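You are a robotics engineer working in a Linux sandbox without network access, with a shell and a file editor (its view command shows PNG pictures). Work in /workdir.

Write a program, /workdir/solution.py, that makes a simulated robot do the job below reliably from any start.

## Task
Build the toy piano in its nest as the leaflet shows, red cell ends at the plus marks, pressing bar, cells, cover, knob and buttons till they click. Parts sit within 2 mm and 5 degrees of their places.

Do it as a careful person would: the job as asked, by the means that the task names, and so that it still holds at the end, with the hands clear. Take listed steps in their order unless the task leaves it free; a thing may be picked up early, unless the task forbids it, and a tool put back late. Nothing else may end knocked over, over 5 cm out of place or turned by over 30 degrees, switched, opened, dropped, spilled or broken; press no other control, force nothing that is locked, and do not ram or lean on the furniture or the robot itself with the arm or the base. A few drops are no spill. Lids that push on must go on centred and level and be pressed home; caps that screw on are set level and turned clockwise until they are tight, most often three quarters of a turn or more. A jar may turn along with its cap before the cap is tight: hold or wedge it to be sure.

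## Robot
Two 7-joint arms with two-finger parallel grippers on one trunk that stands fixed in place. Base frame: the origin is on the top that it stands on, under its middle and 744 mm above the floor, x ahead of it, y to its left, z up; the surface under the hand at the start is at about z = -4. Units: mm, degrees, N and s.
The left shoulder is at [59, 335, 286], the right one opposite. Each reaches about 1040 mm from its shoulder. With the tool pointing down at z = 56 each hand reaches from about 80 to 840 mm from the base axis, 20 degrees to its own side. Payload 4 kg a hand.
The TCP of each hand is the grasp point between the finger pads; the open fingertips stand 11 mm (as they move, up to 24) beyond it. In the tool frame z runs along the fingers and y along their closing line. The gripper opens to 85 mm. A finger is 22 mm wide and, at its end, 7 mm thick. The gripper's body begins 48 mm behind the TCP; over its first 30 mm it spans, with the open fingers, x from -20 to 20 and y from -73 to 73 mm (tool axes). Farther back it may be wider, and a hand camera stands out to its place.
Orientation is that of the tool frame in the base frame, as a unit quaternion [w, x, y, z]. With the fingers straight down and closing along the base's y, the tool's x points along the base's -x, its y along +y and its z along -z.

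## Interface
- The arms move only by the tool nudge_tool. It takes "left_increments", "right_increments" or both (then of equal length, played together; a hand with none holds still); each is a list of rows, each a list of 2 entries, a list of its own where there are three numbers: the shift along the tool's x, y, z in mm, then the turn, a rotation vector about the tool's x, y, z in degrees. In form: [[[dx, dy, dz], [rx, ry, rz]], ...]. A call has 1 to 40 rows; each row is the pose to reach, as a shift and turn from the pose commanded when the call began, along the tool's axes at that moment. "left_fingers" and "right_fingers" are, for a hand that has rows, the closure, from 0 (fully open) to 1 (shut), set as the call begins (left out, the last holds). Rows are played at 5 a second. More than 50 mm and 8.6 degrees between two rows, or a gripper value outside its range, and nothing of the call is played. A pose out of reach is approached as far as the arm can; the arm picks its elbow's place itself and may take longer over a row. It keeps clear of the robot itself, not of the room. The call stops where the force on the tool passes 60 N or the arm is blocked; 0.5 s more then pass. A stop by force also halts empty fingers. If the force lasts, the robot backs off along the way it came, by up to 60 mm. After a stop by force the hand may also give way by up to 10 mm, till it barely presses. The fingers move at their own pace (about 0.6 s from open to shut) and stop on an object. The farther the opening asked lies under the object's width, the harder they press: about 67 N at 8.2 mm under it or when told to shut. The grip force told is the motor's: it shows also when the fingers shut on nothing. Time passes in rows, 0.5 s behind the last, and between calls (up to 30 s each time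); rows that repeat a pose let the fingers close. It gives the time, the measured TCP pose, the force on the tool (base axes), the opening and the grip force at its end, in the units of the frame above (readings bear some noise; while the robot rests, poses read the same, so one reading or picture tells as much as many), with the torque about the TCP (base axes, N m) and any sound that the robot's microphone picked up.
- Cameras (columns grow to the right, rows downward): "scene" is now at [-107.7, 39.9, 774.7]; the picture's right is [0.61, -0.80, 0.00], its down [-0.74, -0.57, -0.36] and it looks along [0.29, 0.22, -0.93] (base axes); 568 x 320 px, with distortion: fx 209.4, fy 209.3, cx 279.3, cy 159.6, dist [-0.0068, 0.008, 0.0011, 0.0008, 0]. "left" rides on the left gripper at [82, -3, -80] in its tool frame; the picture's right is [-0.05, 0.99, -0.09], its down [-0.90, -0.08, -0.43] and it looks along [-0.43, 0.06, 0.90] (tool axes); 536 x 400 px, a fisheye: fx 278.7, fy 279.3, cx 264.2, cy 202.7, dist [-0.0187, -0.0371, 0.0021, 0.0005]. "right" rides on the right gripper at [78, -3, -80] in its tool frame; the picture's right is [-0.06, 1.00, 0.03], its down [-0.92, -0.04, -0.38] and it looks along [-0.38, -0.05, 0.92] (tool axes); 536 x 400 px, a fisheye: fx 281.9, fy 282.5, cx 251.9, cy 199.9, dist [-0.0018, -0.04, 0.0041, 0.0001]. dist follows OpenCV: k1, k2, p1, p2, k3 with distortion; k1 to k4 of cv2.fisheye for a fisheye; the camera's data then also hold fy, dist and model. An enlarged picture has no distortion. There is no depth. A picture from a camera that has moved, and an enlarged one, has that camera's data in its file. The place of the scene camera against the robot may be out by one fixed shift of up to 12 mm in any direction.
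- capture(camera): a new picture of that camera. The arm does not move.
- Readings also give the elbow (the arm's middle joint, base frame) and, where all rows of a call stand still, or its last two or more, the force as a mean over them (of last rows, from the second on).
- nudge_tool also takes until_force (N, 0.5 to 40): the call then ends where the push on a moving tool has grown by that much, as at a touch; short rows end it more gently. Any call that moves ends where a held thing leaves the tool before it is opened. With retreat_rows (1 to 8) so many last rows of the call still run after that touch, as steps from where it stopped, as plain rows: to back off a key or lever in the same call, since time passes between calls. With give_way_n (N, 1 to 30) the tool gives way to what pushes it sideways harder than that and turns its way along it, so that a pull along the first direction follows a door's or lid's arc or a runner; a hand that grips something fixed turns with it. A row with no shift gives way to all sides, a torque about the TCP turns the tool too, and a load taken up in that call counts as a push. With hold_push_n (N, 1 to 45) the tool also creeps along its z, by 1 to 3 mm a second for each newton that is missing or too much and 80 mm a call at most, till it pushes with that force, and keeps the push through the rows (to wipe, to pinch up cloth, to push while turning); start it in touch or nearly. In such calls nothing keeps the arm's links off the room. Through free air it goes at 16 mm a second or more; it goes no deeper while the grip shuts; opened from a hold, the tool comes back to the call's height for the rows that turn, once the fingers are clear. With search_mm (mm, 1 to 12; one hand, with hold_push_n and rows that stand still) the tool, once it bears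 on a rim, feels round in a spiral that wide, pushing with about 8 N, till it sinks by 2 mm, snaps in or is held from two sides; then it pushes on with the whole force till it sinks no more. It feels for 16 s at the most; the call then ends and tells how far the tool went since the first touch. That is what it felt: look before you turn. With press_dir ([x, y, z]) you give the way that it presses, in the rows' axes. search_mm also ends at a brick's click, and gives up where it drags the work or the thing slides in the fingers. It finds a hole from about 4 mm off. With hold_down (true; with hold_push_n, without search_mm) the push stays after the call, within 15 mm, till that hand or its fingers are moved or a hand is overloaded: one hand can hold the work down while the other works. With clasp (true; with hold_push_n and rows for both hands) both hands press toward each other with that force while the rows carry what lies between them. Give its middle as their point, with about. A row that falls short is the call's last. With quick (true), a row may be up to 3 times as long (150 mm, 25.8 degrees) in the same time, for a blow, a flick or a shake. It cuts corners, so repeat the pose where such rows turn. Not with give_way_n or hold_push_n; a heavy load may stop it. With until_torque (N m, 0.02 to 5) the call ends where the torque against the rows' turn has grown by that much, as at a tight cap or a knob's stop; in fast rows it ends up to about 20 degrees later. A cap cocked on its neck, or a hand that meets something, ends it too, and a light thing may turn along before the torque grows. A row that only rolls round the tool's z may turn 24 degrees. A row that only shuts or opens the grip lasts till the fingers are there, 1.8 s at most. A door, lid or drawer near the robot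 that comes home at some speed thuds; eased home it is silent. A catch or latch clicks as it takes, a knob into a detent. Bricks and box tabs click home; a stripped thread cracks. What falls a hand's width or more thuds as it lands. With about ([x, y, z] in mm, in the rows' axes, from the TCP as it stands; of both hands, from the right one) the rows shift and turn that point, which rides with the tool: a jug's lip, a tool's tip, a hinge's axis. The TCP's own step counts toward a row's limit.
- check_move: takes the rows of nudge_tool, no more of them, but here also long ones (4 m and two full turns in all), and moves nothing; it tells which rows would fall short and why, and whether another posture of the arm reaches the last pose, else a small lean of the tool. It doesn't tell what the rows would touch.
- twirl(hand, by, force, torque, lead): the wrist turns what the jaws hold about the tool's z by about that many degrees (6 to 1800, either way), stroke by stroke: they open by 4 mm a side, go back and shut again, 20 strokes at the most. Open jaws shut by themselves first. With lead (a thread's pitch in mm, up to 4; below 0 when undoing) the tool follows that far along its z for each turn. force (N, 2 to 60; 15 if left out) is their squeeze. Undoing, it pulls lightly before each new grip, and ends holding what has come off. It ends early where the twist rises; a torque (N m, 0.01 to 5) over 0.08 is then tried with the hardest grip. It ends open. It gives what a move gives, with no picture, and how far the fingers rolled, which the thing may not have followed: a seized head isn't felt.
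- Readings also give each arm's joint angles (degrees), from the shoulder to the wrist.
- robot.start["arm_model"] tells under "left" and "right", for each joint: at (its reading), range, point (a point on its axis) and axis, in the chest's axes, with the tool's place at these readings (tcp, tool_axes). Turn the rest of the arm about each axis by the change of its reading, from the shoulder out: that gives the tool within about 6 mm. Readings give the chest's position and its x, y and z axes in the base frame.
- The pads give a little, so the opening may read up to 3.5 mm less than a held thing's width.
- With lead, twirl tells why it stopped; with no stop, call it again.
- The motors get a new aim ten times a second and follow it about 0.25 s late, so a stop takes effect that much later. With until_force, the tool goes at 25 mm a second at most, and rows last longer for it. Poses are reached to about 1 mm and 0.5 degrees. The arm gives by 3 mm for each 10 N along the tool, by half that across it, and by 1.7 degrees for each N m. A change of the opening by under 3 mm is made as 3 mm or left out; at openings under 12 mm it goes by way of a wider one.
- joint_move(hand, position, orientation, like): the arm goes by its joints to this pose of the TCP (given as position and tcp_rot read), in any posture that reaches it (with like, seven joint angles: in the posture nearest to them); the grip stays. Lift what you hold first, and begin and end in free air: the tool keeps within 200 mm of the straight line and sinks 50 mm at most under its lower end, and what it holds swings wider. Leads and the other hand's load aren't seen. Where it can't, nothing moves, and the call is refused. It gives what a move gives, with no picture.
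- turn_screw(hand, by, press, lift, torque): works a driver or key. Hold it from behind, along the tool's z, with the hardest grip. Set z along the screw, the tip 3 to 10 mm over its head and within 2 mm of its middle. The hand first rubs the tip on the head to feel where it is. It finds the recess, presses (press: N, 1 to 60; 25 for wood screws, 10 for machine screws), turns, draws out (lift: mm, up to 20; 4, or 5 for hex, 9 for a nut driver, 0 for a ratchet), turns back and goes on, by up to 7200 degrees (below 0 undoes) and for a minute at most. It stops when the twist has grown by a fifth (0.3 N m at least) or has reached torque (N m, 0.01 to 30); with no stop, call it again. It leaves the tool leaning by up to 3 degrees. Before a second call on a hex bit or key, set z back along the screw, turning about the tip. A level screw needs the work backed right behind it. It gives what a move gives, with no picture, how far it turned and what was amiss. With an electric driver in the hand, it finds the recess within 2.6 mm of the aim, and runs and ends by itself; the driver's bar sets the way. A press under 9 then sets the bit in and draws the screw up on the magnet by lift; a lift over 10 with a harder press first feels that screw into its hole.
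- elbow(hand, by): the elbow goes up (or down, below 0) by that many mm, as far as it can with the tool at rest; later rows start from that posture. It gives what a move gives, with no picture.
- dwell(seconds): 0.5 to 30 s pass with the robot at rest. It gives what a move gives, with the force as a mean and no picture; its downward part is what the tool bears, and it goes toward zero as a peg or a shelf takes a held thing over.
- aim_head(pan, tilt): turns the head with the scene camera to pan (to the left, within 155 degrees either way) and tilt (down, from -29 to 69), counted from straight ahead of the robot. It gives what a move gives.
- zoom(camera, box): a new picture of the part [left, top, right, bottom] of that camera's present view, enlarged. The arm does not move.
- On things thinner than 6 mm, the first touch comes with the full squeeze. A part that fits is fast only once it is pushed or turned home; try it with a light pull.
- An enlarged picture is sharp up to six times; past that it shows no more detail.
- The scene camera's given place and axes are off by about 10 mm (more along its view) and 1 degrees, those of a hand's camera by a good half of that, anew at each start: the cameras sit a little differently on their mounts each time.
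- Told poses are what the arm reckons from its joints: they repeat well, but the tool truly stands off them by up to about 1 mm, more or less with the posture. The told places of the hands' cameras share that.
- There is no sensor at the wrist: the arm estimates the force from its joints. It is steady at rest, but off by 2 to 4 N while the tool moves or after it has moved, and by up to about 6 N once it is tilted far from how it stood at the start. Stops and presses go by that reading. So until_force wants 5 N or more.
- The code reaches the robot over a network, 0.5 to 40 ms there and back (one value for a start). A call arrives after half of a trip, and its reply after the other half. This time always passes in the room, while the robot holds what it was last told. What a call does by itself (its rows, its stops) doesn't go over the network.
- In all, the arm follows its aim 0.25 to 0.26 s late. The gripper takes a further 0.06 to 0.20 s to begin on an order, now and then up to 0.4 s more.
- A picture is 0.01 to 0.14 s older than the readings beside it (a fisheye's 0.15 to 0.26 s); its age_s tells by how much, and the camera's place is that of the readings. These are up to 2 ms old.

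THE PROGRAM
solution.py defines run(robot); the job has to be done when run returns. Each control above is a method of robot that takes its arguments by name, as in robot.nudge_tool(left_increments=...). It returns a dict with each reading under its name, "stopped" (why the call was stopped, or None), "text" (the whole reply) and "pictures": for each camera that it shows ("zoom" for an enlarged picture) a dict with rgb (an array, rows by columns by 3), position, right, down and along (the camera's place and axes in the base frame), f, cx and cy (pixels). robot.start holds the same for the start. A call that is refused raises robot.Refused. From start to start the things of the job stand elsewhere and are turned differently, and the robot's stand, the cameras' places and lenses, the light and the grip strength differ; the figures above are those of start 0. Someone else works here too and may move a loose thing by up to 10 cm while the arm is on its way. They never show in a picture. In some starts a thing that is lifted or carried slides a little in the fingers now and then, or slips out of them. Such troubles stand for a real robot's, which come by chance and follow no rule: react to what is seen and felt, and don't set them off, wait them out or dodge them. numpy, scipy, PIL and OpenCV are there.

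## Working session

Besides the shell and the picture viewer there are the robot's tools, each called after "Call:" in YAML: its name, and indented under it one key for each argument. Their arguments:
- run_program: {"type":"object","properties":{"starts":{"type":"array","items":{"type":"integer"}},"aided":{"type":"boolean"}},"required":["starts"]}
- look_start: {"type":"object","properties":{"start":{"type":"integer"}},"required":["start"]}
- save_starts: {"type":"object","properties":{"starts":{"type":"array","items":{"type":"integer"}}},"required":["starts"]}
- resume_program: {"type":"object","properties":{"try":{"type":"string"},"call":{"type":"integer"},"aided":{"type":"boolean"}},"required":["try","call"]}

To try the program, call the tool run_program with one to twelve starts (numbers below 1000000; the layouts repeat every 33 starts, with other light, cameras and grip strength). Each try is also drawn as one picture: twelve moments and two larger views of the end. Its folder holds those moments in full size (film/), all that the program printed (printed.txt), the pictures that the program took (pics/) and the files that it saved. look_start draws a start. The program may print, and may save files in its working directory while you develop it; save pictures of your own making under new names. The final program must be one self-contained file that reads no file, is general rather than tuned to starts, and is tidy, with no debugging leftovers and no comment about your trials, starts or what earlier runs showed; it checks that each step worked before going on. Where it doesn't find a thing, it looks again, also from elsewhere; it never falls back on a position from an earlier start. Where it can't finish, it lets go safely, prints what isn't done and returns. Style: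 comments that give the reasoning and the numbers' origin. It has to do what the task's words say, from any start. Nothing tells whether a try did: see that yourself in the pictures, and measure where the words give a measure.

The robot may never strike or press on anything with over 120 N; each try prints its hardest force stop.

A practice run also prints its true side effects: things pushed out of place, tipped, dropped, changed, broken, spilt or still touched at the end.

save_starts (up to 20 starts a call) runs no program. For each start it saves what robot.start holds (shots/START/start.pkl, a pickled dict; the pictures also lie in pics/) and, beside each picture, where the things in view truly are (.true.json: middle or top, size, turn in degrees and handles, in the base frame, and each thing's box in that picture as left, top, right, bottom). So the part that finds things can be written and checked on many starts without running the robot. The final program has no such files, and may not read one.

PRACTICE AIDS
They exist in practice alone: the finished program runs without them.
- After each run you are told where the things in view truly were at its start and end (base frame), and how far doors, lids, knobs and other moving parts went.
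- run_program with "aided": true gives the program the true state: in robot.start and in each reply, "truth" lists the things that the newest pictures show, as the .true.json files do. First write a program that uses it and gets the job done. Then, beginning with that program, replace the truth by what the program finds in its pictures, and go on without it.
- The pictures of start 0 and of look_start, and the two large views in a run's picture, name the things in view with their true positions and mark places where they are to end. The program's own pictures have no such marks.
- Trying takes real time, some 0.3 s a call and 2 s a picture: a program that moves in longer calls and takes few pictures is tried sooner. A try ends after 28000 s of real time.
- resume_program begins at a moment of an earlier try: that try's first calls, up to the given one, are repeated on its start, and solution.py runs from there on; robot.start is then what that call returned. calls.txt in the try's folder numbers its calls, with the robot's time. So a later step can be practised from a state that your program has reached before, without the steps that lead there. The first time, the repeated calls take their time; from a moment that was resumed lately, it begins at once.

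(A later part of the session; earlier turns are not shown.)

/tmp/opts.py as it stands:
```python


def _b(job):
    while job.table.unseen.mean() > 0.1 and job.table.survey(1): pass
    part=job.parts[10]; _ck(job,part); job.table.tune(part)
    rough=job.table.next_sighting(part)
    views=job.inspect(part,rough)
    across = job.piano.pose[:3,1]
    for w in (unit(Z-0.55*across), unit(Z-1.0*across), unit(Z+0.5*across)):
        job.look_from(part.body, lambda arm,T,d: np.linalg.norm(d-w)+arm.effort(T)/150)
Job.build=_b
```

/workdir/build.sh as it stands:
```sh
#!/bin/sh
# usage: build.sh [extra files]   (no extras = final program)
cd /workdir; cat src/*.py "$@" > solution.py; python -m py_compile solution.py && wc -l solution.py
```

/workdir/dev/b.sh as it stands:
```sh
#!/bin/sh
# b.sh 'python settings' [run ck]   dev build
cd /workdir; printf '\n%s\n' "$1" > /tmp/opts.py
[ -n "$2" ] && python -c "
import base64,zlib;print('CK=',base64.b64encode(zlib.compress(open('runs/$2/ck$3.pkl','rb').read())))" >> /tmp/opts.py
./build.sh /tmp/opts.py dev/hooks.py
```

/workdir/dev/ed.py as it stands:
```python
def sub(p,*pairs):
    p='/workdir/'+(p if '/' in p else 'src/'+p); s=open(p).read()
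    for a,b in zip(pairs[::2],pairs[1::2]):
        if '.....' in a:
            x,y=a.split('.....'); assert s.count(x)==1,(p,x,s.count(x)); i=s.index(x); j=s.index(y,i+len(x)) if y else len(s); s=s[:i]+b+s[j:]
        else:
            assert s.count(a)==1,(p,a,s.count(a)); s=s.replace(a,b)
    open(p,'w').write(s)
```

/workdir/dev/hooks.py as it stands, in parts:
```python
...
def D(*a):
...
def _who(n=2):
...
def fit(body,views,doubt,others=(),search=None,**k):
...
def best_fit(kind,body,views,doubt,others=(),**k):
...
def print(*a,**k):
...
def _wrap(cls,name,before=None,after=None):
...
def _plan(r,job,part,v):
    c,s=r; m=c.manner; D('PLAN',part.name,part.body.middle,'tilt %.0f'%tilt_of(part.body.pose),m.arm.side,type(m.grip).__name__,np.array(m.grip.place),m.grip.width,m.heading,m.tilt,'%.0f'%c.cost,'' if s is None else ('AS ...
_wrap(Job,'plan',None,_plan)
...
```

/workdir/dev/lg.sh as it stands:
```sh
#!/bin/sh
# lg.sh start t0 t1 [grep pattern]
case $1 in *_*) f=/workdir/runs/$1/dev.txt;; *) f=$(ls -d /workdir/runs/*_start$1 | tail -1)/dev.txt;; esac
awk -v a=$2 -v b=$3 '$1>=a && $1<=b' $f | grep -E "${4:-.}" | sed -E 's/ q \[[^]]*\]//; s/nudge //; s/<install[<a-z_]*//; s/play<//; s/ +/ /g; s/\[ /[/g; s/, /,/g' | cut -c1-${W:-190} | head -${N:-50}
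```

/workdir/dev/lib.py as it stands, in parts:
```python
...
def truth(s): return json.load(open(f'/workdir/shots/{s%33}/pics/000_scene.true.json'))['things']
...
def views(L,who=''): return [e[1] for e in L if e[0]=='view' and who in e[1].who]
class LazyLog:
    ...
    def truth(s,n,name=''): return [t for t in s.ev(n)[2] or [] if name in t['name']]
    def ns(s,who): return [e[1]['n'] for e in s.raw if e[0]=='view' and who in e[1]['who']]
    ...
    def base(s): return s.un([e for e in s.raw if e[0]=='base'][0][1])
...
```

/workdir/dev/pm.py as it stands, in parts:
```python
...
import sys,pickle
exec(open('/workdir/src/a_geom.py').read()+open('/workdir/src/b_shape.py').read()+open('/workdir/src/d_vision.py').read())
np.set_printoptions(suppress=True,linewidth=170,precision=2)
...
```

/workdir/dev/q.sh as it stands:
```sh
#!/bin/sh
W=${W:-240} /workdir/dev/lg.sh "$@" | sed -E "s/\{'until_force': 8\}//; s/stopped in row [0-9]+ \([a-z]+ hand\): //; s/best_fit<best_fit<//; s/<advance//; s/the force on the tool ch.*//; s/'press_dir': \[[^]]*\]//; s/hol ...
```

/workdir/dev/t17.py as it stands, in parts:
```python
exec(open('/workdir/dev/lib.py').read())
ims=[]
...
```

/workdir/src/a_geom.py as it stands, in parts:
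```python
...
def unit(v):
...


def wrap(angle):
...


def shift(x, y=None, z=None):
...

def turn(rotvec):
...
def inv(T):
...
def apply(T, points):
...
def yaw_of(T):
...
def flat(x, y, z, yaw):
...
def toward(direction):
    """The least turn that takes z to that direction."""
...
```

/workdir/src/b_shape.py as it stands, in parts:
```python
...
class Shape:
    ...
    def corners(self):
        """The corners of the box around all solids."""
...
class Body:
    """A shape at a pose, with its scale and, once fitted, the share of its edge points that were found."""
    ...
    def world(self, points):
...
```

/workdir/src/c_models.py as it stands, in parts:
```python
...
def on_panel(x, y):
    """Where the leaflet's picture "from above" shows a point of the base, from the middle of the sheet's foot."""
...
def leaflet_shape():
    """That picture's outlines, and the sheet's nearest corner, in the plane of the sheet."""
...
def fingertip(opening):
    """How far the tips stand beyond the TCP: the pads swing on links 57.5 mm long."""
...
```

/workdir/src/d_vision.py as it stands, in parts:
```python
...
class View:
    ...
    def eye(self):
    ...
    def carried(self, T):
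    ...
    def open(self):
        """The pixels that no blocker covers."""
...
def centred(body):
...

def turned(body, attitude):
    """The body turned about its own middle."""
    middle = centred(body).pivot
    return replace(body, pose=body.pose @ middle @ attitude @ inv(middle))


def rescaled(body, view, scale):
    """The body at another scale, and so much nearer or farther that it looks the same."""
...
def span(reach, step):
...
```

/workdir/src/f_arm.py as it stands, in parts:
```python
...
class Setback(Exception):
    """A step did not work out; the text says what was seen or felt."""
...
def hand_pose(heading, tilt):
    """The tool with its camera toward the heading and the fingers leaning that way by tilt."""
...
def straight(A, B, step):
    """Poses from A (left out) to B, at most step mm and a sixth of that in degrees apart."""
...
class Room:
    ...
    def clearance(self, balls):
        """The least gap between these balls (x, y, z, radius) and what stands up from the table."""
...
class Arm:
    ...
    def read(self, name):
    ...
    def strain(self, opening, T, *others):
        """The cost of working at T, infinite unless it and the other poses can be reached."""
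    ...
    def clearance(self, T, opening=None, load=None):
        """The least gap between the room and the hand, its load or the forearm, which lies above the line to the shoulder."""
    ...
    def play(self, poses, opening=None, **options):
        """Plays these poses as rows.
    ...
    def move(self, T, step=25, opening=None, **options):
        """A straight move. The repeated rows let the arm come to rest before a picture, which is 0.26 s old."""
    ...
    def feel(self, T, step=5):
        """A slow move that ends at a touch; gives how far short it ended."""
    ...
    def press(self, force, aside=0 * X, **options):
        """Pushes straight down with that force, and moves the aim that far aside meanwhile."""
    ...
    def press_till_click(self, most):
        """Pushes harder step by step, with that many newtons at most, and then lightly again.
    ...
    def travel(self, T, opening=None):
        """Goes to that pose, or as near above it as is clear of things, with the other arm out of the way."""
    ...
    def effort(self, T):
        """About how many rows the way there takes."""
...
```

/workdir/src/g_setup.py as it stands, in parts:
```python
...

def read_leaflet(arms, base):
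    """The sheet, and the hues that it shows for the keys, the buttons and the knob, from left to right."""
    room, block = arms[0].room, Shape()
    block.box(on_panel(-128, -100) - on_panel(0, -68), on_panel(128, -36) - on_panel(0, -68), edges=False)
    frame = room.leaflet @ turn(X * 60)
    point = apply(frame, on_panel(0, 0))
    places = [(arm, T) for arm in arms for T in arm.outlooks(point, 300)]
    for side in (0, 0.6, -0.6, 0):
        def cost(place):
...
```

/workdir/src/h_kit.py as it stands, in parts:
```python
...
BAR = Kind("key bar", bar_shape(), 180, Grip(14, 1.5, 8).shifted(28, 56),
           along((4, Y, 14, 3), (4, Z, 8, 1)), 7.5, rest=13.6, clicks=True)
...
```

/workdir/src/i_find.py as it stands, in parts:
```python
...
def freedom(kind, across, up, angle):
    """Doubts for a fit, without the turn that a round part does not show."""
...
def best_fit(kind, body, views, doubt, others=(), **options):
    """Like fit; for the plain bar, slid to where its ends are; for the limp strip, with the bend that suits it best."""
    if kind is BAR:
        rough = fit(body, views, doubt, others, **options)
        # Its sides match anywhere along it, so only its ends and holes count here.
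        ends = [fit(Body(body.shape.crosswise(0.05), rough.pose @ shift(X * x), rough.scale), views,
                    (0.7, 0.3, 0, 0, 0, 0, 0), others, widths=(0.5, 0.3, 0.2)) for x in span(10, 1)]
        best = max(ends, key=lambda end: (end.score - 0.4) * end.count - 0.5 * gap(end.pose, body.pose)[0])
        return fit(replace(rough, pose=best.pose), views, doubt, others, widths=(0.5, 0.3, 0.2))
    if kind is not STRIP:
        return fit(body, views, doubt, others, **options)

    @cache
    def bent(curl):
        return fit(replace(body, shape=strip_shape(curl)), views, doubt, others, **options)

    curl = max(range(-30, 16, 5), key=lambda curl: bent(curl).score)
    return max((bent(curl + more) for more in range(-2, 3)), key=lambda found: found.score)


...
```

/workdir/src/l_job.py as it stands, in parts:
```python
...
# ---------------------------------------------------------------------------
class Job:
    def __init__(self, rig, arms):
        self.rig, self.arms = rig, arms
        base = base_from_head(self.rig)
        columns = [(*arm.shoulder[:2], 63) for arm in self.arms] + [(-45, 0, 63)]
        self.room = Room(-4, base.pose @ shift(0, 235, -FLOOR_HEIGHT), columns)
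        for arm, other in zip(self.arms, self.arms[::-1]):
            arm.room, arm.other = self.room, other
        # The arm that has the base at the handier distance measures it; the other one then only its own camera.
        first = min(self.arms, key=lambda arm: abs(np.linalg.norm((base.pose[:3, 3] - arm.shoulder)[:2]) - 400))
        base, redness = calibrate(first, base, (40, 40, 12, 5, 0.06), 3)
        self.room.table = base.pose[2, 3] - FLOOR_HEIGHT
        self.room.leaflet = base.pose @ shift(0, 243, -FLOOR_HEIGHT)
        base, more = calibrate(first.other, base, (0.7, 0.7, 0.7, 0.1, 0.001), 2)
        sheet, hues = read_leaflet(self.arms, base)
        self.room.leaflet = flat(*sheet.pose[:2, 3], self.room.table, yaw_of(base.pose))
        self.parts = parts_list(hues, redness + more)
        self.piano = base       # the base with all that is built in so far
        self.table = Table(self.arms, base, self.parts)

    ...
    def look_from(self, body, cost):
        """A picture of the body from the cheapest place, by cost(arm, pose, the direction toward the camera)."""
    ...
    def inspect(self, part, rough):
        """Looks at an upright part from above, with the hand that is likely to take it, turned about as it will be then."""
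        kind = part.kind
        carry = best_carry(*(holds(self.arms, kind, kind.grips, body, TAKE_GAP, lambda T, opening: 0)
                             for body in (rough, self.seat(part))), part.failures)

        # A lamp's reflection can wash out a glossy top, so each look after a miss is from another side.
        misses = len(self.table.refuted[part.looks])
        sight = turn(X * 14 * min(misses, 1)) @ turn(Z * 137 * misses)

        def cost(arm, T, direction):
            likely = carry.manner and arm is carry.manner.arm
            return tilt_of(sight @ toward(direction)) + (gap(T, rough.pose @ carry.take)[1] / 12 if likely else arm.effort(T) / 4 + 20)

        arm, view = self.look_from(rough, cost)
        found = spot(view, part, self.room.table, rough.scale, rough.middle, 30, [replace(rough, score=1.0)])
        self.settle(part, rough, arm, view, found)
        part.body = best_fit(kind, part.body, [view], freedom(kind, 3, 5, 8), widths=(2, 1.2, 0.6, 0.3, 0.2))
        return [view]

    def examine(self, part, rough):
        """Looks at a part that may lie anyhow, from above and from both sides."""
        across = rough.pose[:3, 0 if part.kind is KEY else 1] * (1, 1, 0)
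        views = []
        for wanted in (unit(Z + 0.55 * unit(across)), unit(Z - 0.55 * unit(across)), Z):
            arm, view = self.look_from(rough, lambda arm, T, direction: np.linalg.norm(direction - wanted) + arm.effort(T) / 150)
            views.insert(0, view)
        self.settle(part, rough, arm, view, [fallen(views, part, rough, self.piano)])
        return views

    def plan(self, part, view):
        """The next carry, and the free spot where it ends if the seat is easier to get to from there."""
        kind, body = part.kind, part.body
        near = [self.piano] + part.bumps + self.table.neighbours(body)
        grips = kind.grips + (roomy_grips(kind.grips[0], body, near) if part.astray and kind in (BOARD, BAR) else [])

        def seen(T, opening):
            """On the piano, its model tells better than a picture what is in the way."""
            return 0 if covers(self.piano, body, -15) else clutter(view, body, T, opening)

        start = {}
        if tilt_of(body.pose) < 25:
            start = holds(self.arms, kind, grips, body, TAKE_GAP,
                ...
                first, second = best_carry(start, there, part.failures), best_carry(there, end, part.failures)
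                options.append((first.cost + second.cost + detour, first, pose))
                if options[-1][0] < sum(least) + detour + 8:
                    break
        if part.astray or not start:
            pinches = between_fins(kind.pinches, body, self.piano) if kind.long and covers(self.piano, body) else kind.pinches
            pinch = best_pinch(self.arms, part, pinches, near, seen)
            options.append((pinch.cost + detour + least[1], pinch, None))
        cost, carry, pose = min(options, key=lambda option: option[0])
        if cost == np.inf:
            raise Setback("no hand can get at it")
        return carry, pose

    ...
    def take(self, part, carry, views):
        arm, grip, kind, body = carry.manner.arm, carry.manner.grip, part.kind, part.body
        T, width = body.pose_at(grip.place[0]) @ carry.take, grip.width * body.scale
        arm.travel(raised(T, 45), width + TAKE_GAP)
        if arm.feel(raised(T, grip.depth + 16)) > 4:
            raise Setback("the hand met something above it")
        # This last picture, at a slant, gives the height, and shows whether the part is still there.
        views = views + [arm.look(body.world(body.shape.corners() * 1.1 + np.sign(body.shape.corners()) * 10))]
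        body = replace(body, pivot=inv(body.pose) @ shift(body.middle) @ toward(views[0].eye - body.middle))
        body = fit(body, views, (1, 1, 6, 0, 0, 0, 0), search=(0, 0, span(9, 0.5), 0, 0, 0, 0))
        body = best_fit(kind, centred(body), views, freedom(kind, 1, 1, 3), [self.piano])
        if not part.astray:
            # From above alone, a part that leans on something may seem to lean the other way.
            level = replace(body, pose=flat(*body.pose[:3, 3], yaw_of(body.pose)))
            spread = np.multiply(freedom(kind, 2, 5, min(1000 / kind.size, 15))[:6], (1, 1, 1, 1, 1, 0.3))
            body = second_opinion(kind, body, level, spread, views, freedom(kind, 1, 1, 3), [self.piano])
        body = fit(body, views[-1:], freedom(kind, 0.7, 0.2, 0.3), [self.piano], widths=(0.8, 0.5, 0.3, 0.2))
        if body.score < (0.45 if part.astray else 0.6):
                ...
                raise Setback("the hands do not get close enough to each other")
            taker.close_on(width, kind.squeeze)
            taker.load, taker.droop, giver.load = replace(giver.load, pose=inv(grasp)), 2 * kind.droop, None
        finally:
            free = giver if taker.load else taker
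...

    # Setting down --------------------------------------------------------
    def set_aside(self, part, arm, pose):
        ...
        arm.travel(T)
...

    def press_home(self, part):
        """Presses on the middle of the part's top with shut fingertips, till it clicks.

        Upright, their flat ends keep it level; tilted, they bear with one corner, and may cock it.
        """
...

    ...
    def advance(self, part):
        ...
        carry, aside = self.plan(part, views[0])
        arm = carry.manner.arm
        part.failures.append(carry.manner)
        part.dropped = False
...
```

```bash
cd /workdir && cat > /tmp/e.py <<'E'
exec(open('/workdir/dev/ed.py').read())
sub('i_find.py','''        rough = fit(body, views, doubt, others, **options)
        # Its sides''','''        rough = fit(body, views, doubt, others, **options)
        # Its shadow makes it seem rolled by up to 9 degrees where it lies flat.
        roll = (np.degrees(np.arctan2(*rough.pose[2, 1:3])) + 45) % 90 - 45
        if abs(roll) < 10:
            rough, doubt = turned(rough, turn(X * -roll)), np.multiply(doubt, (1, 1, 1, 0, 1, 1, 1))
        # Its sides''')
sub('l_job.py','''        part.body = best_fit(kind, part.body, [view], freedom(kind, 3, 5, 8), widths=(2, 1.2, 0.6, 0.3, 0.2))
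        return [view]
''','''        part.body = best_fit(kind, part.body, [view], freedom(kind, 3, 5, 8), widths=(2, 1.2, 0.6, 0.3, 0.2))
        return [view, self.look_across(part, view)] if kind is BAR else [view]

    def look_across(self, part, above):
        """From above, the plain bar hardly shows how high its ends are, and one of them may have come off its rail."""
        body = replace(part.body, pose=flat(*part.body.pose[:3, 3], yaw_of(part.body.pose)))
        front = body.pose[:3, 1] * -np.sign(body.pose[:3, 1] @ self.piano.pose[:3, 1])
        _, view = self.look_from(body, from_side(unit(Z + 0.55 * front)))
        body = fit(sighted(body, above), [above, view], (0, 1, 8, 0, 5, 0.5, 0), widths=(0.8, 0.5, 0.3),
                   search=(0, span(1.5, 0.5), span(16, 0.5), 0, span(6, 0.25), span(0.5, 0.25), 0))
        part.body = best_fit(BAR, centred(body), [above, view], freedom(BAR, 1, 1, 1), widths=(0.5, 0.3, 0.2))
        return view
''','''lambda arm, T, direction: np.linalg.norm(direction - wanted) + arm.effort(T) / 150)''','''from_side(wanted))''',
'''        body = replace(body, pivot=inv(body.pose) @ shift(body.middle) @ toward(views[0].eye - body.middle))
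        body = fit(body, views,''','''        body = fit(sighted(body, views[0]), views,''',
'''class Job:
''','''def from_side(wanted):
    """The cost of a camera's place, for a look from that direction."""
    return lambda arm, T, direction: np.linalg.norm(direction - wanted) + arm.effort(T) / 150


class Job:
''',
'''        """The next carry, and the free spot where it ends if the seat is easier to get to from there."""''',
'''        """The next carry, and the free spot where it ends if the seat is easier to get to from there.

        There is no carry for a long part that had better be slid away from the leaflet first.
        """''',
'''        cost, carry, pose = min(options, key=lambda option: option[0])
''','''        x, y, _ = apply(inv(self.room.leaflet), body.middle)
        if kind.long and abs(x) < 212 and y > -25:
            options.append((250 - 90 * len(part.failures), None, None))
        cost, carry, pose = min(options, key=lambda option: option[0])
''',
'''    def press_home(self, part):.....        arm.press_till_click(50)''','''    def press_home(self, part):
        """Presses on the part till it clicks."""
        arm = self.finger_on(part)
''',
'''    # Setting down ----''','''    def finger_on(self, part, way=0 * X):
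        """Sets shut fingertips on the middle of the part's top, with a hand that can go that way from there.

        Upright, their flat ends keep it level; tilted, they bear with one corner, and may cock it.
        """
        top = part.body.world((0, part.kind.grips[0].place[1], part.kind.shape.corners()[-1, 2]))
        options = []
        for arm, heading, tilt in itertools.product(self.arms, range(0, 360, 15), (0, 3, 10, 20, 30, 40)):
            T = shift(top) @ hand_pose(heading, tilt) @ shift(min(2 * tilt, 10), 0, -fingertip(0))
            cost = tilt + 10 * max(0, 3 - arm.clearance(T, 0)) if way.any() else 10 * tilt
            options.append((cost + arm.strain(0, T, shift(Z * 70) @ T, shift(way) @ T) + arm.effort(T), arm, T))
        cost, arm, T = min(options, key=lambda option: option[0])
        if cost == np.inf:
            raise Setback("no finger can get at it")
        arm.travel(T, 0)
        arm.feel(shift(Z * 12) @ T)
        arm.feel(shift(Z * -4) @ T, 2)
        return arm

    def slide_out(self, part):
        """Slides a long part along the leaflet's foot, where no finger fits behind it, till its middle is well beside the sheet."""
        way = self.room.leaflet[:3, 0] * (-290 - apply(inv(self.room.leaflet), part.body.middle)[0])
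        arm = self.finger_on(part, way)
        arm.press(8)
        arm.play(straight(arm.aim, shift(way) @ arm.aim, 13), hold_push_n=8, press_dir=(-arm.aim[2, :3]).tolist())
        arm.move(shift(Z * 25) @ arm.aim, 8)
        part.body = part.body.carried(shift(way))
        part.astray, part.bumps, part.failures = True, [], []

    # Setting down ----''',
'''        arm = carry.manner.arm
        part.failures.append''','''        if carry is None:
            return self.slide_out(part)
        arm = carry.manner.arm
        part.failures.append''')
sub('d_vision.py','''def turned(body, attitude):''','''def sighted(body, view):
    """The body with its pivot's z along the line of sight, the direction in which that view tells its place least."""
    axes = shift(body.middle) @ toward(view.eye - body.middle) @ turn(Z * yaw_of(body.pose))
    return replace(body, pivot=inv(body.pose) @ axes)


def turned(body, attitude):''')
E
python3 /tmp/e.py; sed -i 's/    c,s=r; m=c.manner; D/    c,s=r\n    if c is None: return D("PLAN",part.name,part.body.middle,"tilt 0 SLIDE")\n    m=c.manner; D/' dev/hooks.py; grep -n -A5 "^def toward" src/a_geom.py
cat > dev/t18.py <<'E'
exec(open('/workdir/dev/lib.py').read())
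for d in sys.argv[1:]:
    r=d.split('/')[-1]; L=LazyLog(r); B=L.base.pose
    i=[i for i,e in enumerate(L.raw) if e[0]=='fit' and 'read_leaflet' in e[3]][0]; e=L[i]; v0=L.view(L.ns('read_leaflet')[0])
    level=e[1]['views'][0]; frame=v0.pose@inv(level.pose); s=e[1]['body']
    s=replace(s,pivot=shift(on_panel(0,-68)*s.scale))
    s=fit(s,[level],(5,5,0,0,0,1,0.03),widths=(1.5,1),search=(span(6,1),span(5,1),0,0,0,span(1.5,0.5),span(0.08,0.01)))
    s=fit(s,[level],(5,5,0,1,2,2,0.03),widths=(1,0.6,0.5))
    def show(s):
        s=s.carried(frame); s1=rescaled(s,v0,s.scale*(v0.eye[2]-B[2,3]+10.6)/(v0.eye[2]-s.pose[2,3])); return '%.2f %s %.1f'%(s.score,(inv(B)@s1.pose[:,3])[:2].round(),wrap(yaw_of(s.pose)-yaw_of(B)))
    if min(e[2].score,s.score)<0.93 or abs((inv(B)@frame@s.pose)[0,3])>12: print(r[-3:],show(e[2]),'|',show(s),flush=True)
E
python3 dev/t18.py runs/039_* runs/037_* runs/033_* runs/030_*
```

```text
65:def toward(direction):
66-    """The least turn that takes z to that direction."""
67-    axis = np.cross(Z, unit(direction))
68-    return turn(unit(axis) * np.degrees(np.arctan2(np.linalg.norm(axis), unit(direction)[2])))
69-
70-
222 0.76 [  1. 232.] 1.3 | 0.97 [  1. 233.] 0.0
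223 0.68 [ -1. 233.] 2.9 | 0.97 [  0. 233.] 0.2
226 0.74 [  1. 236.] 0.6 | 0.98 [ -0. 236.] 0.2
228 0.68 [ -1. 238.] 3.4 | 0.98 [ -1. 239.] 0.3
229 0.73 [ -2. 243.] 4.7 | 0.98 [  0. 244.] 0.6
230 0.73 [  1. 239.] -0.0 | 0.98 [ -0. 238.] 0.2
232 0.96 [ 29. 245.] 1.1 | 0.67 [ 38. 245.] 0.7
214 0.99 [-36. 243.] 0.3 | 0.99 [-36. 243.] 0.3
216 0.73 [  1. 238.] 0.1 | 0.97 [ -1. 238.] 0.3
219 0.73 [  0. 236.] 0.6 | 0.97 [  0. 236.] 0.2
220 0.76 [ -1. 240.] 2.4 | 0.97 [  0. 240.] 0.2
221 0.97 [-15. 248.] 0.4 | 0.65 [ -5. 248.] 0.1
202 0.71 [  0. 238.] 0.6 | 0.97 [ -1. 238.] 0.2
204 0.72 [  1. 236.] 0.8 | 0.98 [ -0. 236.] 0.2
207 0.71 [ -1. 235.] 1.6 | 0.97 [ -1. 235.] 0.3
209 0.68 [ -1. 238.] 3.0 | 0.98 [ -0. 239.] 0.3
100 0.98 [ 27. 245.] 1.2 | 0.98 [ 28. 245.] 1.1
104 0.97 [ -0. 241.] 0.1 | 0.62 [  9. 241.] -0.2
115 0.98 [-35. 243.] 0.2 | 0.98 [-35. 243.] 0.2
129 0.74 [ -1. 241.] 0.6 | 0.98 [ -2. 241.] 0.3
131 0.73 [  1. 238.] 3.8 | 0.98 [  3. 239.] 0.1
```

```bash
cd /workdir && cat > /tmp/e.py <<'E'
exec(open('/workdir/dev/ed.py').read())
sub('g_setup.py','''            sheet = Body(leaflet_shape(), shift(row.world(-on_panel(0, -68))), row.scale).....            if sheet.score > 0.7:''',
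'''            # The lines between the keys also match where the sheet is off by a whole key.
            sheet = max((sheet_at(row.carried(shift(X * x)), level) for x in span(10, 10)), key=lambda body: body.score).carried(frame)
''','''def read_leaflet(''','''def sheet_at(row, view):
    """The sheet whose row of keys is within half a key of that row, for a view given in the sheet's own axes."""
    keys = on_panel(0, -68)
    sheet = Body(leaflet_shape(), shift(row.world(-keys)), row.scale, pivot=shift(keys * row.scale))
    sheet = fit(sheet, [view], (5, 5, 0, 0, 0, 1, 0.03), widths=(1.5, 1),
                search=(span(6, 1), span(5, 1), 0, 0, 0, span(1.5, 0.5), span(0.08, 0.01)))
    return fit(sheet, [view], (5, 5, 0, 1, 2, 2, 0.03), widths=(1, 0.6, 0.5))


def read_leaflet(''')
E
python3 /tmp/e.py; python3 - <<'E'
s=open('/workdir/dev/t18.py').read()
a=s.index("    s=replace(s,pivot"); b=s.index("    def show")
s=s[:a]+"    row=Body(s.shape,shift(s.world(on_panel(0,-68))),s.scale); t=time.time(); s=max((sheet_at(row.carried(shift(X*x)),level) for x in span(10,10)),key=lambda b:b.score); t=time.time()-t\n"+s[b:]
s=s.replace("if min(e[2].score,s.score)<0.93 or abs((inv(B)@frame@s.pose)[0,3])>12: print(r[-3:],show(e[2]),'|',show(s),flush=True)","print(r[-3:],show(s),'%.1fs'%t,end='; ')")
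open('/workdir/dev/t18.py','w').write(s)
E
python3 dev/t18.py runs/039_* runs/037_* runs/033_* runs/030_*; dev/b.sh 'UPTO=11' 039_start229 472
```

```text
222 0.98 [  0. 233.] 0.1 0.3s; 223 0.97 [  1. 233.] 0.2 0.3s; 224 0.99 [ -1. 236.] -0.1 0.3s; 225 0.99 [ -0. 237.] -0.2 0.3s; 226 0.98 [ -1. 236.] 0.3 0.2s; 227 0.97 [  1. 238.] -0.1 0.3s; 228 0.98 [ -1. 239.] 0.4 0.2s; 229 0.98 [ -1. 244.] 0.6 0.2s; 230 0.98 [ -0. 238.] 0.2 0.2s; 231 0.99 [ -1. 239.] -0.0 0.3s; 232 0.98 [ 27. 245.] 1.2 0.3s; 211 0.98 [ -1. 240.] 0.4 0.3s; 212 0.99 [  7. 246.] 0.4 0.3s; 213 0.98 [ -9. 246.] -0.7 0.2s; 214 0.99 [-36. 243.] 0.3 0.2s; 215 0.98 [  0. 240.] 0.2 0.2s; 216 0.98 [ -1. 238.] 0.3 0.3s; 217 0.98 [ -2. 242.] 0.4 0.2s; 218 0.98 [ -1. 233.] 0.3 0.2s; 219 0.98 [ -1. 236.] 0.3 0.3s; 220 0.98 [ -1. 240.] 0.3 0.3s; 221 0.98 [-16. 248.] 0.6 0.2s; 200 0.98 [ -1. 241.] 0.3 0.3s; 201 0.99 [  1. 247.] -0.1 0.2s; 202 0.98 [ -1. 238.] 0.3 0.3s; 203 0.98 [ -3. 244.] 0.3 0.3s; 204 0.98 [ -0. 236.] 0.2 0.3s; 205 0.98 [ -3. 243.] 0.4 0.3s; 206 0.99 [ -4. 246.] 0.6 0.3s; 207 0.98 [ -2. 235.] 0.3 0.3s; 208 0.98 [ -1. 243.] 0.3 0.2s; 209 0.98 [ -1. 239.] 0.3 0.3s; 210 0.99 [ -0. 240.] -0.2 0.3s; 100 0.98 [ 27. 245.] 1.2 0.2s; 102 0.99 [  1. 247.] 0.3 0.3s; 104 0.98 [ -2. 241.] 0.3 0.2s; 106 0.98 [ -1. 244.] 0.3 0.3s; 108 0.99 [ -0. 237.] -0.1 0.3s; 115 0.99 [-37. 243.] 0.2 0.3s; 117 0.97 [ -0. 238.] 0.2 0.3s; 119 0.99 [ -0. 234.] -0.2 0.3s; 129 0.98 [ -2. 241.] 0.3 0.3s; 131 0.98 [  2. 239.] 0.2 0.3s; 2801 solution.py
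```

Call:
resume_program:
  try: "039_start229"
  call: 472
  aided: true

```text
start 229: the program ran to its end; ended at 1191 s after 112 calls; force stops 0; side effects: none; picture: runs/041_start229/film.png
truly, at the start (base frame, mm): contact board middle [464.0, 333.0, 13.0], turned 88.0 degrees; dome strip middle [508.0, 329.0, 14.0], turned -94.0 degrees; red piano key middle [54.0, 505.0, 6.0], turned 10.0 degrees; orange piano key middle [344.0, 619.0, 10.0], turned -83.0 degrees; yellow piano key middle [364.0, 828.0, 6.0], turned 74.0 degrees; green piano key middle [620.0, 703.0, 6.0], turned -34.0 degrees; teal piano key middle [314.0, 688.0, 10.0], turned 85.0 degrees; blue piano key middle [489.0, 730.0, 10.0], turned -168.0 degrees; purple piano key middle [632.0, 575.0, 6.0], turned 95.0 degrees; pink piano key middle [414.0, 574.0, 10.0], turned 82.0 degrees; large speaker middle [642.0, -96.0, 5.0], turned 98.0 degrees; key bar middle [570.0, 310.0, 11.0], turned 82.0 degrees; dry cell middle [377.0, 107.0, 11.0], turned -15.0 degrees; dry cell middle [382.0, 22.0, 15.0], turned -94.0 degrees; dry cell middle [351.0, -139.0, 6.0], turned 96.0 degrees; piano cover middle [223.0, 59.0, 22.0], turned 71.0 degrees
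truly, at the end (base frame, mm): contact board middle [268.0, 347.0, 12.0], turned 86.0 degrees; dome strip middle [268.0, 347.0, 18.0], turned -94.0 degrees; red piano key middle [303.0, 440.0, 29.0], turned -94.0 degrees; orange piano key middle [301.0, 413.0, 29.0], turned -94.0 degrees; yellow piano key middle [298.0, 386.0, 29.0], turned -95.0 degrees; green piano key middle [297.0, 359.0, 29.0], turned -95.0 degrees; teal piano key middle [295.0, 332.0, 29.0], turned -95.0 degrees; blue piano key middle [293.0, 305.0, 29.0], turned -94.0 degrees; purple piano key middle [290.0, 278.0, 29.0], turned -94.0 degrees; pink piano key middle [289.0, 251.0, 29.0], turned -94.0 degrees; large speaker middle [642.0, -96.0, 5.0], turned 98.0 degrees; key bar middle [338.0, 342.0, 38.0], turned -94.0 degrees; dry cell middle [377.0, 107.0, 11.0], turned -15.0 degrees; dry cell middle [382.0, 22.0, 15.0], turned -94.0 degrees; dry cell middle [351.0, -139.0, 6.0], turned 96.0 degrees; piano cover middle [223.0, 59.0, 22.0], turned 71.0 degrees
key bar: the fingers closed to 4.1 mm with 0 N on a part 13.6 mm wide
key bar: the fingers closed to 4.1 mm with 0 N on a part 13.6 mm wide
key bar: it is not where it was thought to be
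The piano is built.
```

```bash
cd /workdir && N=400 W=170 dev/q.sh 041_start229 0 2000 | grep -v "fit#\|park\|fly<\| view \| spot \|elbow" | head -60
```

```text
 926.1 PARTS ['contact board','dome strip','red key','orange key','yellow key','green key','teal key','blue key','purple key','pink key','key bar','speaker','cell 1','cel
 926.1 TRY ck472 key bar 
 939.7 PLAN key bar [572.31 308.42 12.83] tilt 4 left Grip [56 0] 14 0 0 88 
 946.6 c480 l move<feel<take 7  p [565.7,255.7,60.8] F [2.6,0.9,-0.5] o 22.0 0.1 
 949.2 c482 l move<feel<take 5  p [567.3,257.3,48.7] F [1.9,-0.3,-0.8] o 22.0 0.1 
 950.9 c483 l move<feel<take 6  p [566.7,257.2,37.7] F [0.3,-0.7,0.7] o 22.0 0.0 
 952.4 c484 l grip<close_on<take 3 p [567.0,257.2,37.5] F [1.3,0.2,-1.3] o 4.1 0.0 
 952.4 SETBACK key bar: the fingers closed to 4.1 mm with 0 N on a part 13.6 mm wide
 953.7 c485 l grip<release<let_go 3 p [567.0,257.2,37.5] F [1.5,0.2,-1.4] o 12.8 0.1 
 955.1 c486 l release<let_go 4 p [566.9,257.5,62.4] F [1.0,0.4,-2.1] o 12.8 0.1 
 955.1 TRY ck486 key bar 
 962.8 PLAN key bar [573.39 314.89 14.68] tilt 1 left Pinch [-28 0 4] 14 90 0 75 
 970.0 c492 l move<feel<take 6  p [564.3,288.2,62.2] F [1.8,-0.9,-0.2] o 22.0 0.0 
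 972.6 c494 l move<feel<take 5  p [565.6,284.3,51.8] F [3.0,0.3,-2.0] o 22.0 0.1 
 974.7 c495 l move<feel<take 8  p [567.3,284.4,36.7] F [1.7,-0.7,-0.5] o 22.0 0.1 
 976.0 c496 l grip<close_on<take 3 p [567.3,284.3,36.7] F [1.5,-0.8,-0.4] o 4.1 0.5 
 976.0 SETBACK key bar: the fingers closed to 4.1 mm with 0 N on a part 13.6 mm wide
 977.4 c497 l grip<release<let_go 3 p [567.3,284.3,36.7] F [1.5,-0.8,-0.5] o 11.9 0.0 
 978.7 c498 l release<let_go 4 p [564.3,284.5,61.8] F [1.3,0.0,0.9] o 11.9 0.1 
 978.7 TRY ck498 key bar 
 987.3 PLAN key bar [573.13 305.31 13.2 ] tilt 0 SLIDE
 994.1 c504 l move<feel<finger_on 6  p [569.2,302.7,53.9] F [2.9,1.0,-1.3] o 0.0 59.0 
 996.8 c505 l move<feel<finger_on 11  p [569.7,303.1,37.0] F [1.5,0.6,-0.5] o 0.0 59.3 
 998.6 c506 l press<slide_out 6 {'': 8,} p [568.9,302.3,30.9] F [-0.8,-0.2,8.6] o 0.0 71.7 
1004.0 c507 l slide_out 24 {'': 8,} p [591.5,612.2,24.9] F [0.6,-1.9,-2.6] o 0.0 59.4 
1005.7 c508 l move<slide_out 6 p [591.9,612.2,50.3] F [1.7,-0.4,-2.2] o 0.0 59.9 
1005.7 TRY ck508 key bar astray
```

```bash
cd /workdir && grep -v "fit#\|park\|fly<\| view \| spot \|elbow" runs/041_start229/dev.txt | sed -n '25,60p' | sed -E 's/ q \[[^]]*\]//; s/ +/ /g' | cut -c1-170;  cat > /tmp/a.py <<'E'
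exec(open('/workdir/dev/lib.py').read())
L=LazyLog('041_start229')
last=None
for n in L.ns(''):
    t=[(t['centre'],t.get('tilt'),t.get('yaw'),t['foot_top_z']) for t in L.truth(n,'key bar')]
    if t and t!=last: print(n,t); last=t
for i,e in enumerate(L.raw[:330]):
    if e[0]=='fit' and e[2]['count']>250:
        b=L[i][2]; print(i,e[3][:25],[v['n'] for v in e[1]['views']],b.middle,'r %.1f p %.1f sc %.2f'%(np.degrees(b.pose[2,1]),np.degrees(b.pose[2,0]),b.score))
E
python3 /tmp/a.py | head -34
```

```text
1004.0 c507 nudge l slide_out<advance<install 24 {'hold_push_n': 8, 'press_dir': [-0.06, -0.0, 1.0]} p [591.5, 612.2, 24.9] F [0.6, -1.9, -2.6] o 0.0 59.4 
1005.7 c508 nudge l move<slide_out<advance 6 p [591.9, 612.2, 50.3] F [1.7, -0.4, -2.2] o 0.0 59.9 
1005.7 TRY ck508 key bar astray
1027.1 FALLEN #433 key bar [10, 9, 8] sc 0.21 n 1168 [542.8 632.8 8.96] up [-0. 1. -0.] cpu 7 []
1027.1 SETBACK key bar: it is not where it was thought to be
1027.1 TRY ck520 key bar astray
1080.5 FALLEN #628 key bar [20, 19, 18] sc 0.75 n 1168 [588.33 459.77 3.31] up [-0. -0.31 0.95] cpu 7 [([587.0, 460.0, 3.0], 0)]
1080.5 PLAN key bar [588.33 459.77 3.31] tilt 0 SLIDE
1098.9 c544 nudge l move<feel<finger_on 8 {'until_force': 8} p [583.5, 462.0, 43.7] F [1.5, -0.8, -0.9] o 0.0 65.4 
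1101.6 c545 nudge l move<feel<finger_on 11 {'until_force': 8} p [584.0, 462.1, 31.3] F [1.6, 0.8, 3.7] o 0.0 72.0 
1103.3 c546 nudge l press<slide_out<advance 6 {'hold_push_n': 8, 'press_dir': [-0.05, -0.0, 1.0]} p [584.0, 462.1, 31.3] F [0.1, 0.5, 7.3] o 0.0 71.7 
1106.2 c547 nudge l slide_out<advance<install 12 {'hold_push_n': 8, 'press_dir': [-0.05, -0.0, 1.0]} p [597.7, 613.3, 31.1] F [0.5, -5.2, 8.6] o 0.0 71.9 
1108.0 c548 nudge l move<slide_out<advance 6 p [595.7, 616.2, 50.2] F [3.3, -0.6, -1.5] o 0.0 65.6 
1108.0 TRY ck548 key bar astray
1125.0 c555 nudge l move<change_posture<fly 5 p [605.0, 616.1, 233.5] F [2.3, -0.9, -1.1] o 85.3 0.1 
1140.4 c557 nudge l move<change_posture<fly 5 p [604.9, 616.9, 174.0] F [2.5, 1.5, -1.2] o 85.3 0.1 
1142.7 FALLEN #816 key bar [23, 22, 21] sc 0.47 n 938 [594.09 547.6 3.36] up [-0. -0. 1.] cpu 6 [([594.0, 548.0, 3.0], 0)]
1142.7 PLAN key bar [594.09 547.6 3.36] tilt 0 left Grip [28 0] 14 0 0 30 
1157.8 c562 nudge l move<feel<take 7 {'until_force': 8} p [596.5, 575.1, 48.0] F [1.6, -0.4, -1.7] o 22.0 0.1 
1159.8 c564 nudge l move<feel<take 5 {'until_force': 8} p [596.4, 574.7, 35.8] F [1.4, -0.7, -0.7] o 22.0 0.0 
1161.5 c565 nudge l move<feel<take 6 {'until_force': 8} p [596.7, 574.9, 24.5] F [0.8, -0.3, -1.2] o 22.0 0.0 
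1163.1 c566 nudge l grip<close_on<take 3 p [596.7, 575.0, 24.5] F [0.2, -0.1, -1.3] o 13.6 67.7 
1172.3 c569 nudge l move<insert<advance 3 p [334.7, 313.9, 87.1] F [2.2, 0.1, -1.6] o 13.6 67.5 
1174.6 c573 nudge l move<feel<insert 5 {'until_force': 8} p [336.4, 313.9, 73.3] F [2.9, -0.9, -1.1] o 13.6 66.7 
1176.5 c577 nudge l move<insert<advance 3 p [336.3, 313.8, 70.5] F [3.6, 0.2, -0.5] o 13.6 67.6 
1178.6 c578 nudge l move<feel<insert 8 {'until_force': 8} p [336.7, 313.8, 62.0] F [2.1, -0.2, -0.1] o 13.6 67.3 STOP stopped in row 8 (left hand): the force on the tool 
1180.3 c579 nudge l press<press_till_click<insert 6 {'hold_push_n': 15, 'press_dir': [0.03, 0.01, 1.0]} p [336.5, 313.5, 61.0] F [0.2, -1.8, 15.7] o 13.6 67.4 {'heard': '
1182.0 c580 nudge l press<press_till_click<insert 6 {'hold_push_n': 8, 'press_dir': [0.03, 0.01, 1.0]} p [336.4, 313.5, 61.0] F [2.3, -0.6, 7.7] o 13.6 67.6 
1183.8 c581 nudge l grip<release<insert 3 p [336.4, 313.5, 61.0] F [3.6, -0.4, -1.3] o 17.1 0.1 
1185.1 c582 nudge l release<insert<advance 4 p [336.5, 314.1, 82.8] F [1.8, 0.0, -2.0] o 17.1 0.0 
1185.1 DONE The piano is built.
1190.9 END cpu 49 views 31
0 [([572.0, 310.0, 11.0], 5, 83.0, [-1.0, 24.0])]
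3 [([573.0, 309.0, 3.0], 0, 86.0, [-1.0, 7.0])]
8 [([587.0, 460.0, 3.0], 0, 86.0, [-1.0, 7.0])]
21 [([594.0, 548.0, 3.0], 0, 86.0, [-1.0, 7.0])]
25 [([337.0, 341.0, 64.0], 2, -94.0, [56.0, 71.0])]
28 [([338.0, 342.0, 51.0], 1, -94.0, [46.0, 55.0])]
2 best_fit<best_fit<inspect [0] [572.14 306.77   9.05] r 4.5 p -0.5 sc 0.87
24 best_fit<best_fit<inspect [0] [572.43 308.6    9.93] r -0.0 p -2.8 sc 0.84
26 look_across<inspect<advan [0, 1] [572.28 308.25  12.84] r -0.0 p -3.9 sc 0.73
27 best_fit<best_fit<look_ac [0, 1] [572.28 308.41  12.88] r 0.5 p -4.0 sc 0.73
49 best_fit<best_fit<look_ac [0, 1] [572.31 308.42  12.83] r -0.0 p -4.0 sc 0.74
51 take<advance<install [0, 1, 2] [572.8  309.66  11.19] r -0.0 p -4.0 sc 0.74
52 best_fit<best_fit<take [0, 1, 2] [572.75 309.76  11.3 ] r 4.0 p -4.2 sc 0.75
74 best_fit<best_fit<take [0, 1, 2] [572.82 309.79  11.21] r -0.0 p -4.3 sc 0.74
75 best_fit<best_fit<second_ [0, 1, 2] [572.74 309.76  11.34] r 4.0 p -4.2 sc 0.75
97 best_fit<best_fit<second_ [0, 1, 2] [572.83 309.79  11.21] r -0.0 p -4.3 sc 0.74
98 take<advance<install [2] [573.18 309.83  11.22] r 0.0 p -4.1 sc 0.80
100 best_fit<best_fit<inspect [3] [572.61 308.23  10.96] r 4.9 p 1.0 sc 0.85
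122 best_fit<best_fit<inspect [3] [572.56 304.61  10.65] r 0.0 p 0.9 sc 0.86
124 look_across<inspect<advan [3, 4] [572.58 304.51  14.84] r -0.0 p -1.1 sc 0.75
125 best_fit<best_fit<look_ac [3, 4] [572.55 304.37  14.92] r 0.3 p -1.0 sc 0.76
147 best_fit<best_fit<look_ac [3, 4] [573.39 314.89  14.68] r 0.0 p -1.0 sc 0.78
149 take<advance<install [3, 4, 5] [573.28 314.83  14.64] r 0.0 p -1.0 sc 0.71
150 best_fit<best_fit<take [3, 4, 5] [573.26 315.    14.74] r 0.1 p -1.2 sc 0.71
172 best_fit<best_fit<take [3, 4, 5] [572.95 311.03  14.79] r -0.0 p -1.3 sc 0.71
173 best_fit<best_fit<second_ [3, 4, 5] [573.15 310.46   6.58] r -6.0 p 0.0 sc 0.73
195 best_fit<best_fit<second_ [3, 4, 5] [573.2  310.76   7.06] r 0.0 p 0.1 sc 0.71
196 take<advance<install [5] [572.63 311.05  14.72] r -0.1 p -1.4 sc 0.73
198 best_fit<best_fit<inspect [6] [573.11 304.68  15.04] r 1.6 p 2.9 sc 0.81
220 best_fit<best_fit<inspect [6] [572.89 302.19  13.71] r -0.0 p 2.3 sc 0.83
222 look_across<inspect<advan [6, 7] [572.91 302.35  13.2 ] r -0.0 p -1.0 sc 0.73
223 best_fit<best_fit<look_ac [6, 7] [572.8  301.34  13.28] r 0.4 p -1.0 sc 0.74
245 best_fit<best_fit<look_ac [6, 7] [573.13 305.31  13.2 ] r 0.0 p -1.0 sc 0.76
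249 best_fit<best_fit<refined [10, 9, 8] [542.79 626.45   9.32] r 57.1 p -0.2 sc 0.65
```

```bash
cd /workdir && cat >> dev/hooks.py <<'E'
if 'WATCH' in globals():
    _wrap(Rig,'call',None,lambda r,*a: (t:=[(t['centre'],t['tilt'],t['yaw'],t['foot_top_z']) for t in (RIG[0].robot.capture(camera=WATCH[1]).get('truth') or []) if WATCH[0] in t['name']]) and D('     T',t) if a[1]=='nudge_tool' and len(_who(4).split('fly'))==1 else None)
E
dev/b.sh 'UPTO=11
WATCH=("key bar","left")
def resumed(job):
    p=job.parts[10]
    try: job.advance(p)
    except Setback as e: print(e)
' 039_start229 472
```

```text
2809 solution.py
```

Call:
resume_program:
  try: "039_start229"
  call: 472
  aided: true

```text
start 229: the program ran to its end; ended at 953 s after 16 calls; force stops 0; side effects: the hand isn't clear of piano bar; picture: runs/042_start229/film.png
truly, at the start (base frame, mm): contact board middle [464.0, 333.0, 13.0], turned 88.0 degrees; dome strip middle [508.0, 329.0, 14.0], turned -94.0 degrees; red piano key middle [54.0, 505.0, 6.0], turned 10.0 degrees; orange piano key middle [344.0, 619.0, 10.0], turned -83.0 degrees; yellow piano key middle [364.0, 828.0, 6.0], turned 74.0 degrees; green piano key middle [620.0, 703.0, 6.0], turned -34.0 degrees; teal piano key middle [314.0, 688.0, 10.0], turned 85.0 degrees; blue piano key middle [489.0, 730.0, 10.0], turned -168.0 degrees; purple piano key middle [632.0, 575.0, 6.0], turned 95.0 degrees; pink piano key middle [414.0, 574.0, 10.0], turned 82.0 degrees; large speaker middle [642.0, -96.0, 5.0], turned 98.0 degrees; key bar middle [570.0, 310.0, 11.0], turned 82.0 degrees; dry cell middle [377.0, 107.0, 11.0], turned -15.0 degrees; dry cell middle [382.0, 22.0, 15.0], turned -94.0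 degrees; dry cell middle [351.0, -139.0, 6.0], turned 96.0 degrees; piano cover middle [223.0, 59.0, 22.0], turned 71.0 degrees
truly, at the end (base frame, mm): contact board middle [268.0, 348.0, 12.0], turned 86.0 degrees; dome strip middle [268.0, 347.0, 18.0], turned -94.0 degrees; red piano key middle [303.0, 440.0, 29.0], turned -94.0 degrees; orange piano key middle [301.0, 413.0, 29.0], turned -94.0 degrees; yellow piano key middle [298.0, 386.0, 29.0], turned -95.0 degrees; green piano key middle [297.0, 359.0, 29.0], turned -95.0 degrees; teal piano key middle [295.0, 332.0, 29.0], turned -95.0 degrees; blue piano key middle [293.0, 305.0, 29.0], turned -94.0 degrees; purple piano key middle [290.0, 278.0, 29.0], turned -94.0 degrees; pink piano key middle [289.0, 251.0, 29.0], turned -94.0 degrees; large speaker middle [642.0, -96.0, 5.0], turned 98.0 degrees; key bar middle [574.0, 309.0, 3.0], turned 86.0 degrees; dry cell middle [377.0, 107.0, 11.0], turned -15.0 degrees; dry cell middle [382.0, 22.0, 15.0], turned -94.0 degrees; dry cell middle [351.0, -139.0, 6.0], turned 96.0 degrees; piano cover middle [223.0, 59.0, 22.0], turned 71.0 degrees
the fingers closed to 4.1 mm with 0 N on a part 13.6 mm wide
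```

```bash
cd /workdir && grep -v "fit#\|park\|fly<\| view \| spot \|elbow\|PARTS" runs/042_start229/dev.txt | sed -E 's/ q \[[^]]*\]//; s/ +/ /g' | cut -c1-170 | head -30; ls runs/042_start229/pics | grep png
```

```text
 926.1 TRY ck472 key bar 
 934.1 c475 nudge l play<move<fly 3 p [576.6, 345.7, 181.5] F [0.6, 2.2, -0.4] o 85.3 0.1 
 940.0 PLAN key bar [573.01 309.76 10.67] tilt 4 left Grip [56 0] 14 0 -13 127 
 947.0 c480 nudge l play<move<feel 7 {'until_force': 8} p [566.4, 254.9, 60.6] F [3.7, -0.9, 0.2] o 22.0 0.1 
 947.0 T [([572.0, 310.0, 11.0], 5, 83.0, [-1.0, 24.0])]
 949.6 c482 nudge l play<move<feel 5 {'until_force': 8} p [566.2, 254.7, 48.8] F [3.3, -1.6, -1.3] o 22.0 0.0 
 949.6 T [([572.0, 310.0, 11.0], 5, 83.0, [-1.0, 24.0])]
 951.4 c483 nudge l play<move<feel 6 {'until_force': 8} p [566.9, 255.0, 37.9] F [2.2, 0.2, 0.0] o 22.0 0.2 
 951.4 T [([574.0, 309.0, 3.0], 0, 86.0, [-1.0, 7.0])]
 952.9 c484 nudge l play<grip<close_on 3 p [566.9, 255.0, 37.8] F [2.3, 0.8, 0.0] o 4.1 0.0 
 952.9 T [([574.0, 309.0, 3.0], 0, 86.0, [-1.0, 7.0])]
 952.9 SETBACK the fingers closed to 4.1 mm with 0 N on a part 13.6 mm wide
 952.9 END cpu 5 views 3
524_zoom.png
528_zoom.png
530_zoom.png
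533_left.png
534_zoom.png
536_left.png
538_left.png
540_left.png
```

```bash
cd /workdir && python3 - <<'E'
import cv2,numpy as np
ims=[cv2.resize(cv2.imread(f'runs/042_start229/pics/{n}_left.png')[140:400,130:400],None,fx=2,fy=2,interpolation=cv2.INTER_CUBIC)[::-1,::-1] for n in (536,538,540)]
cv2.imwrite('v/a.png',np.clip((np.hstack(ims)/255.)**0.7*255,0,255).astype(np.uint8))
E
```

```text
(no output)
```

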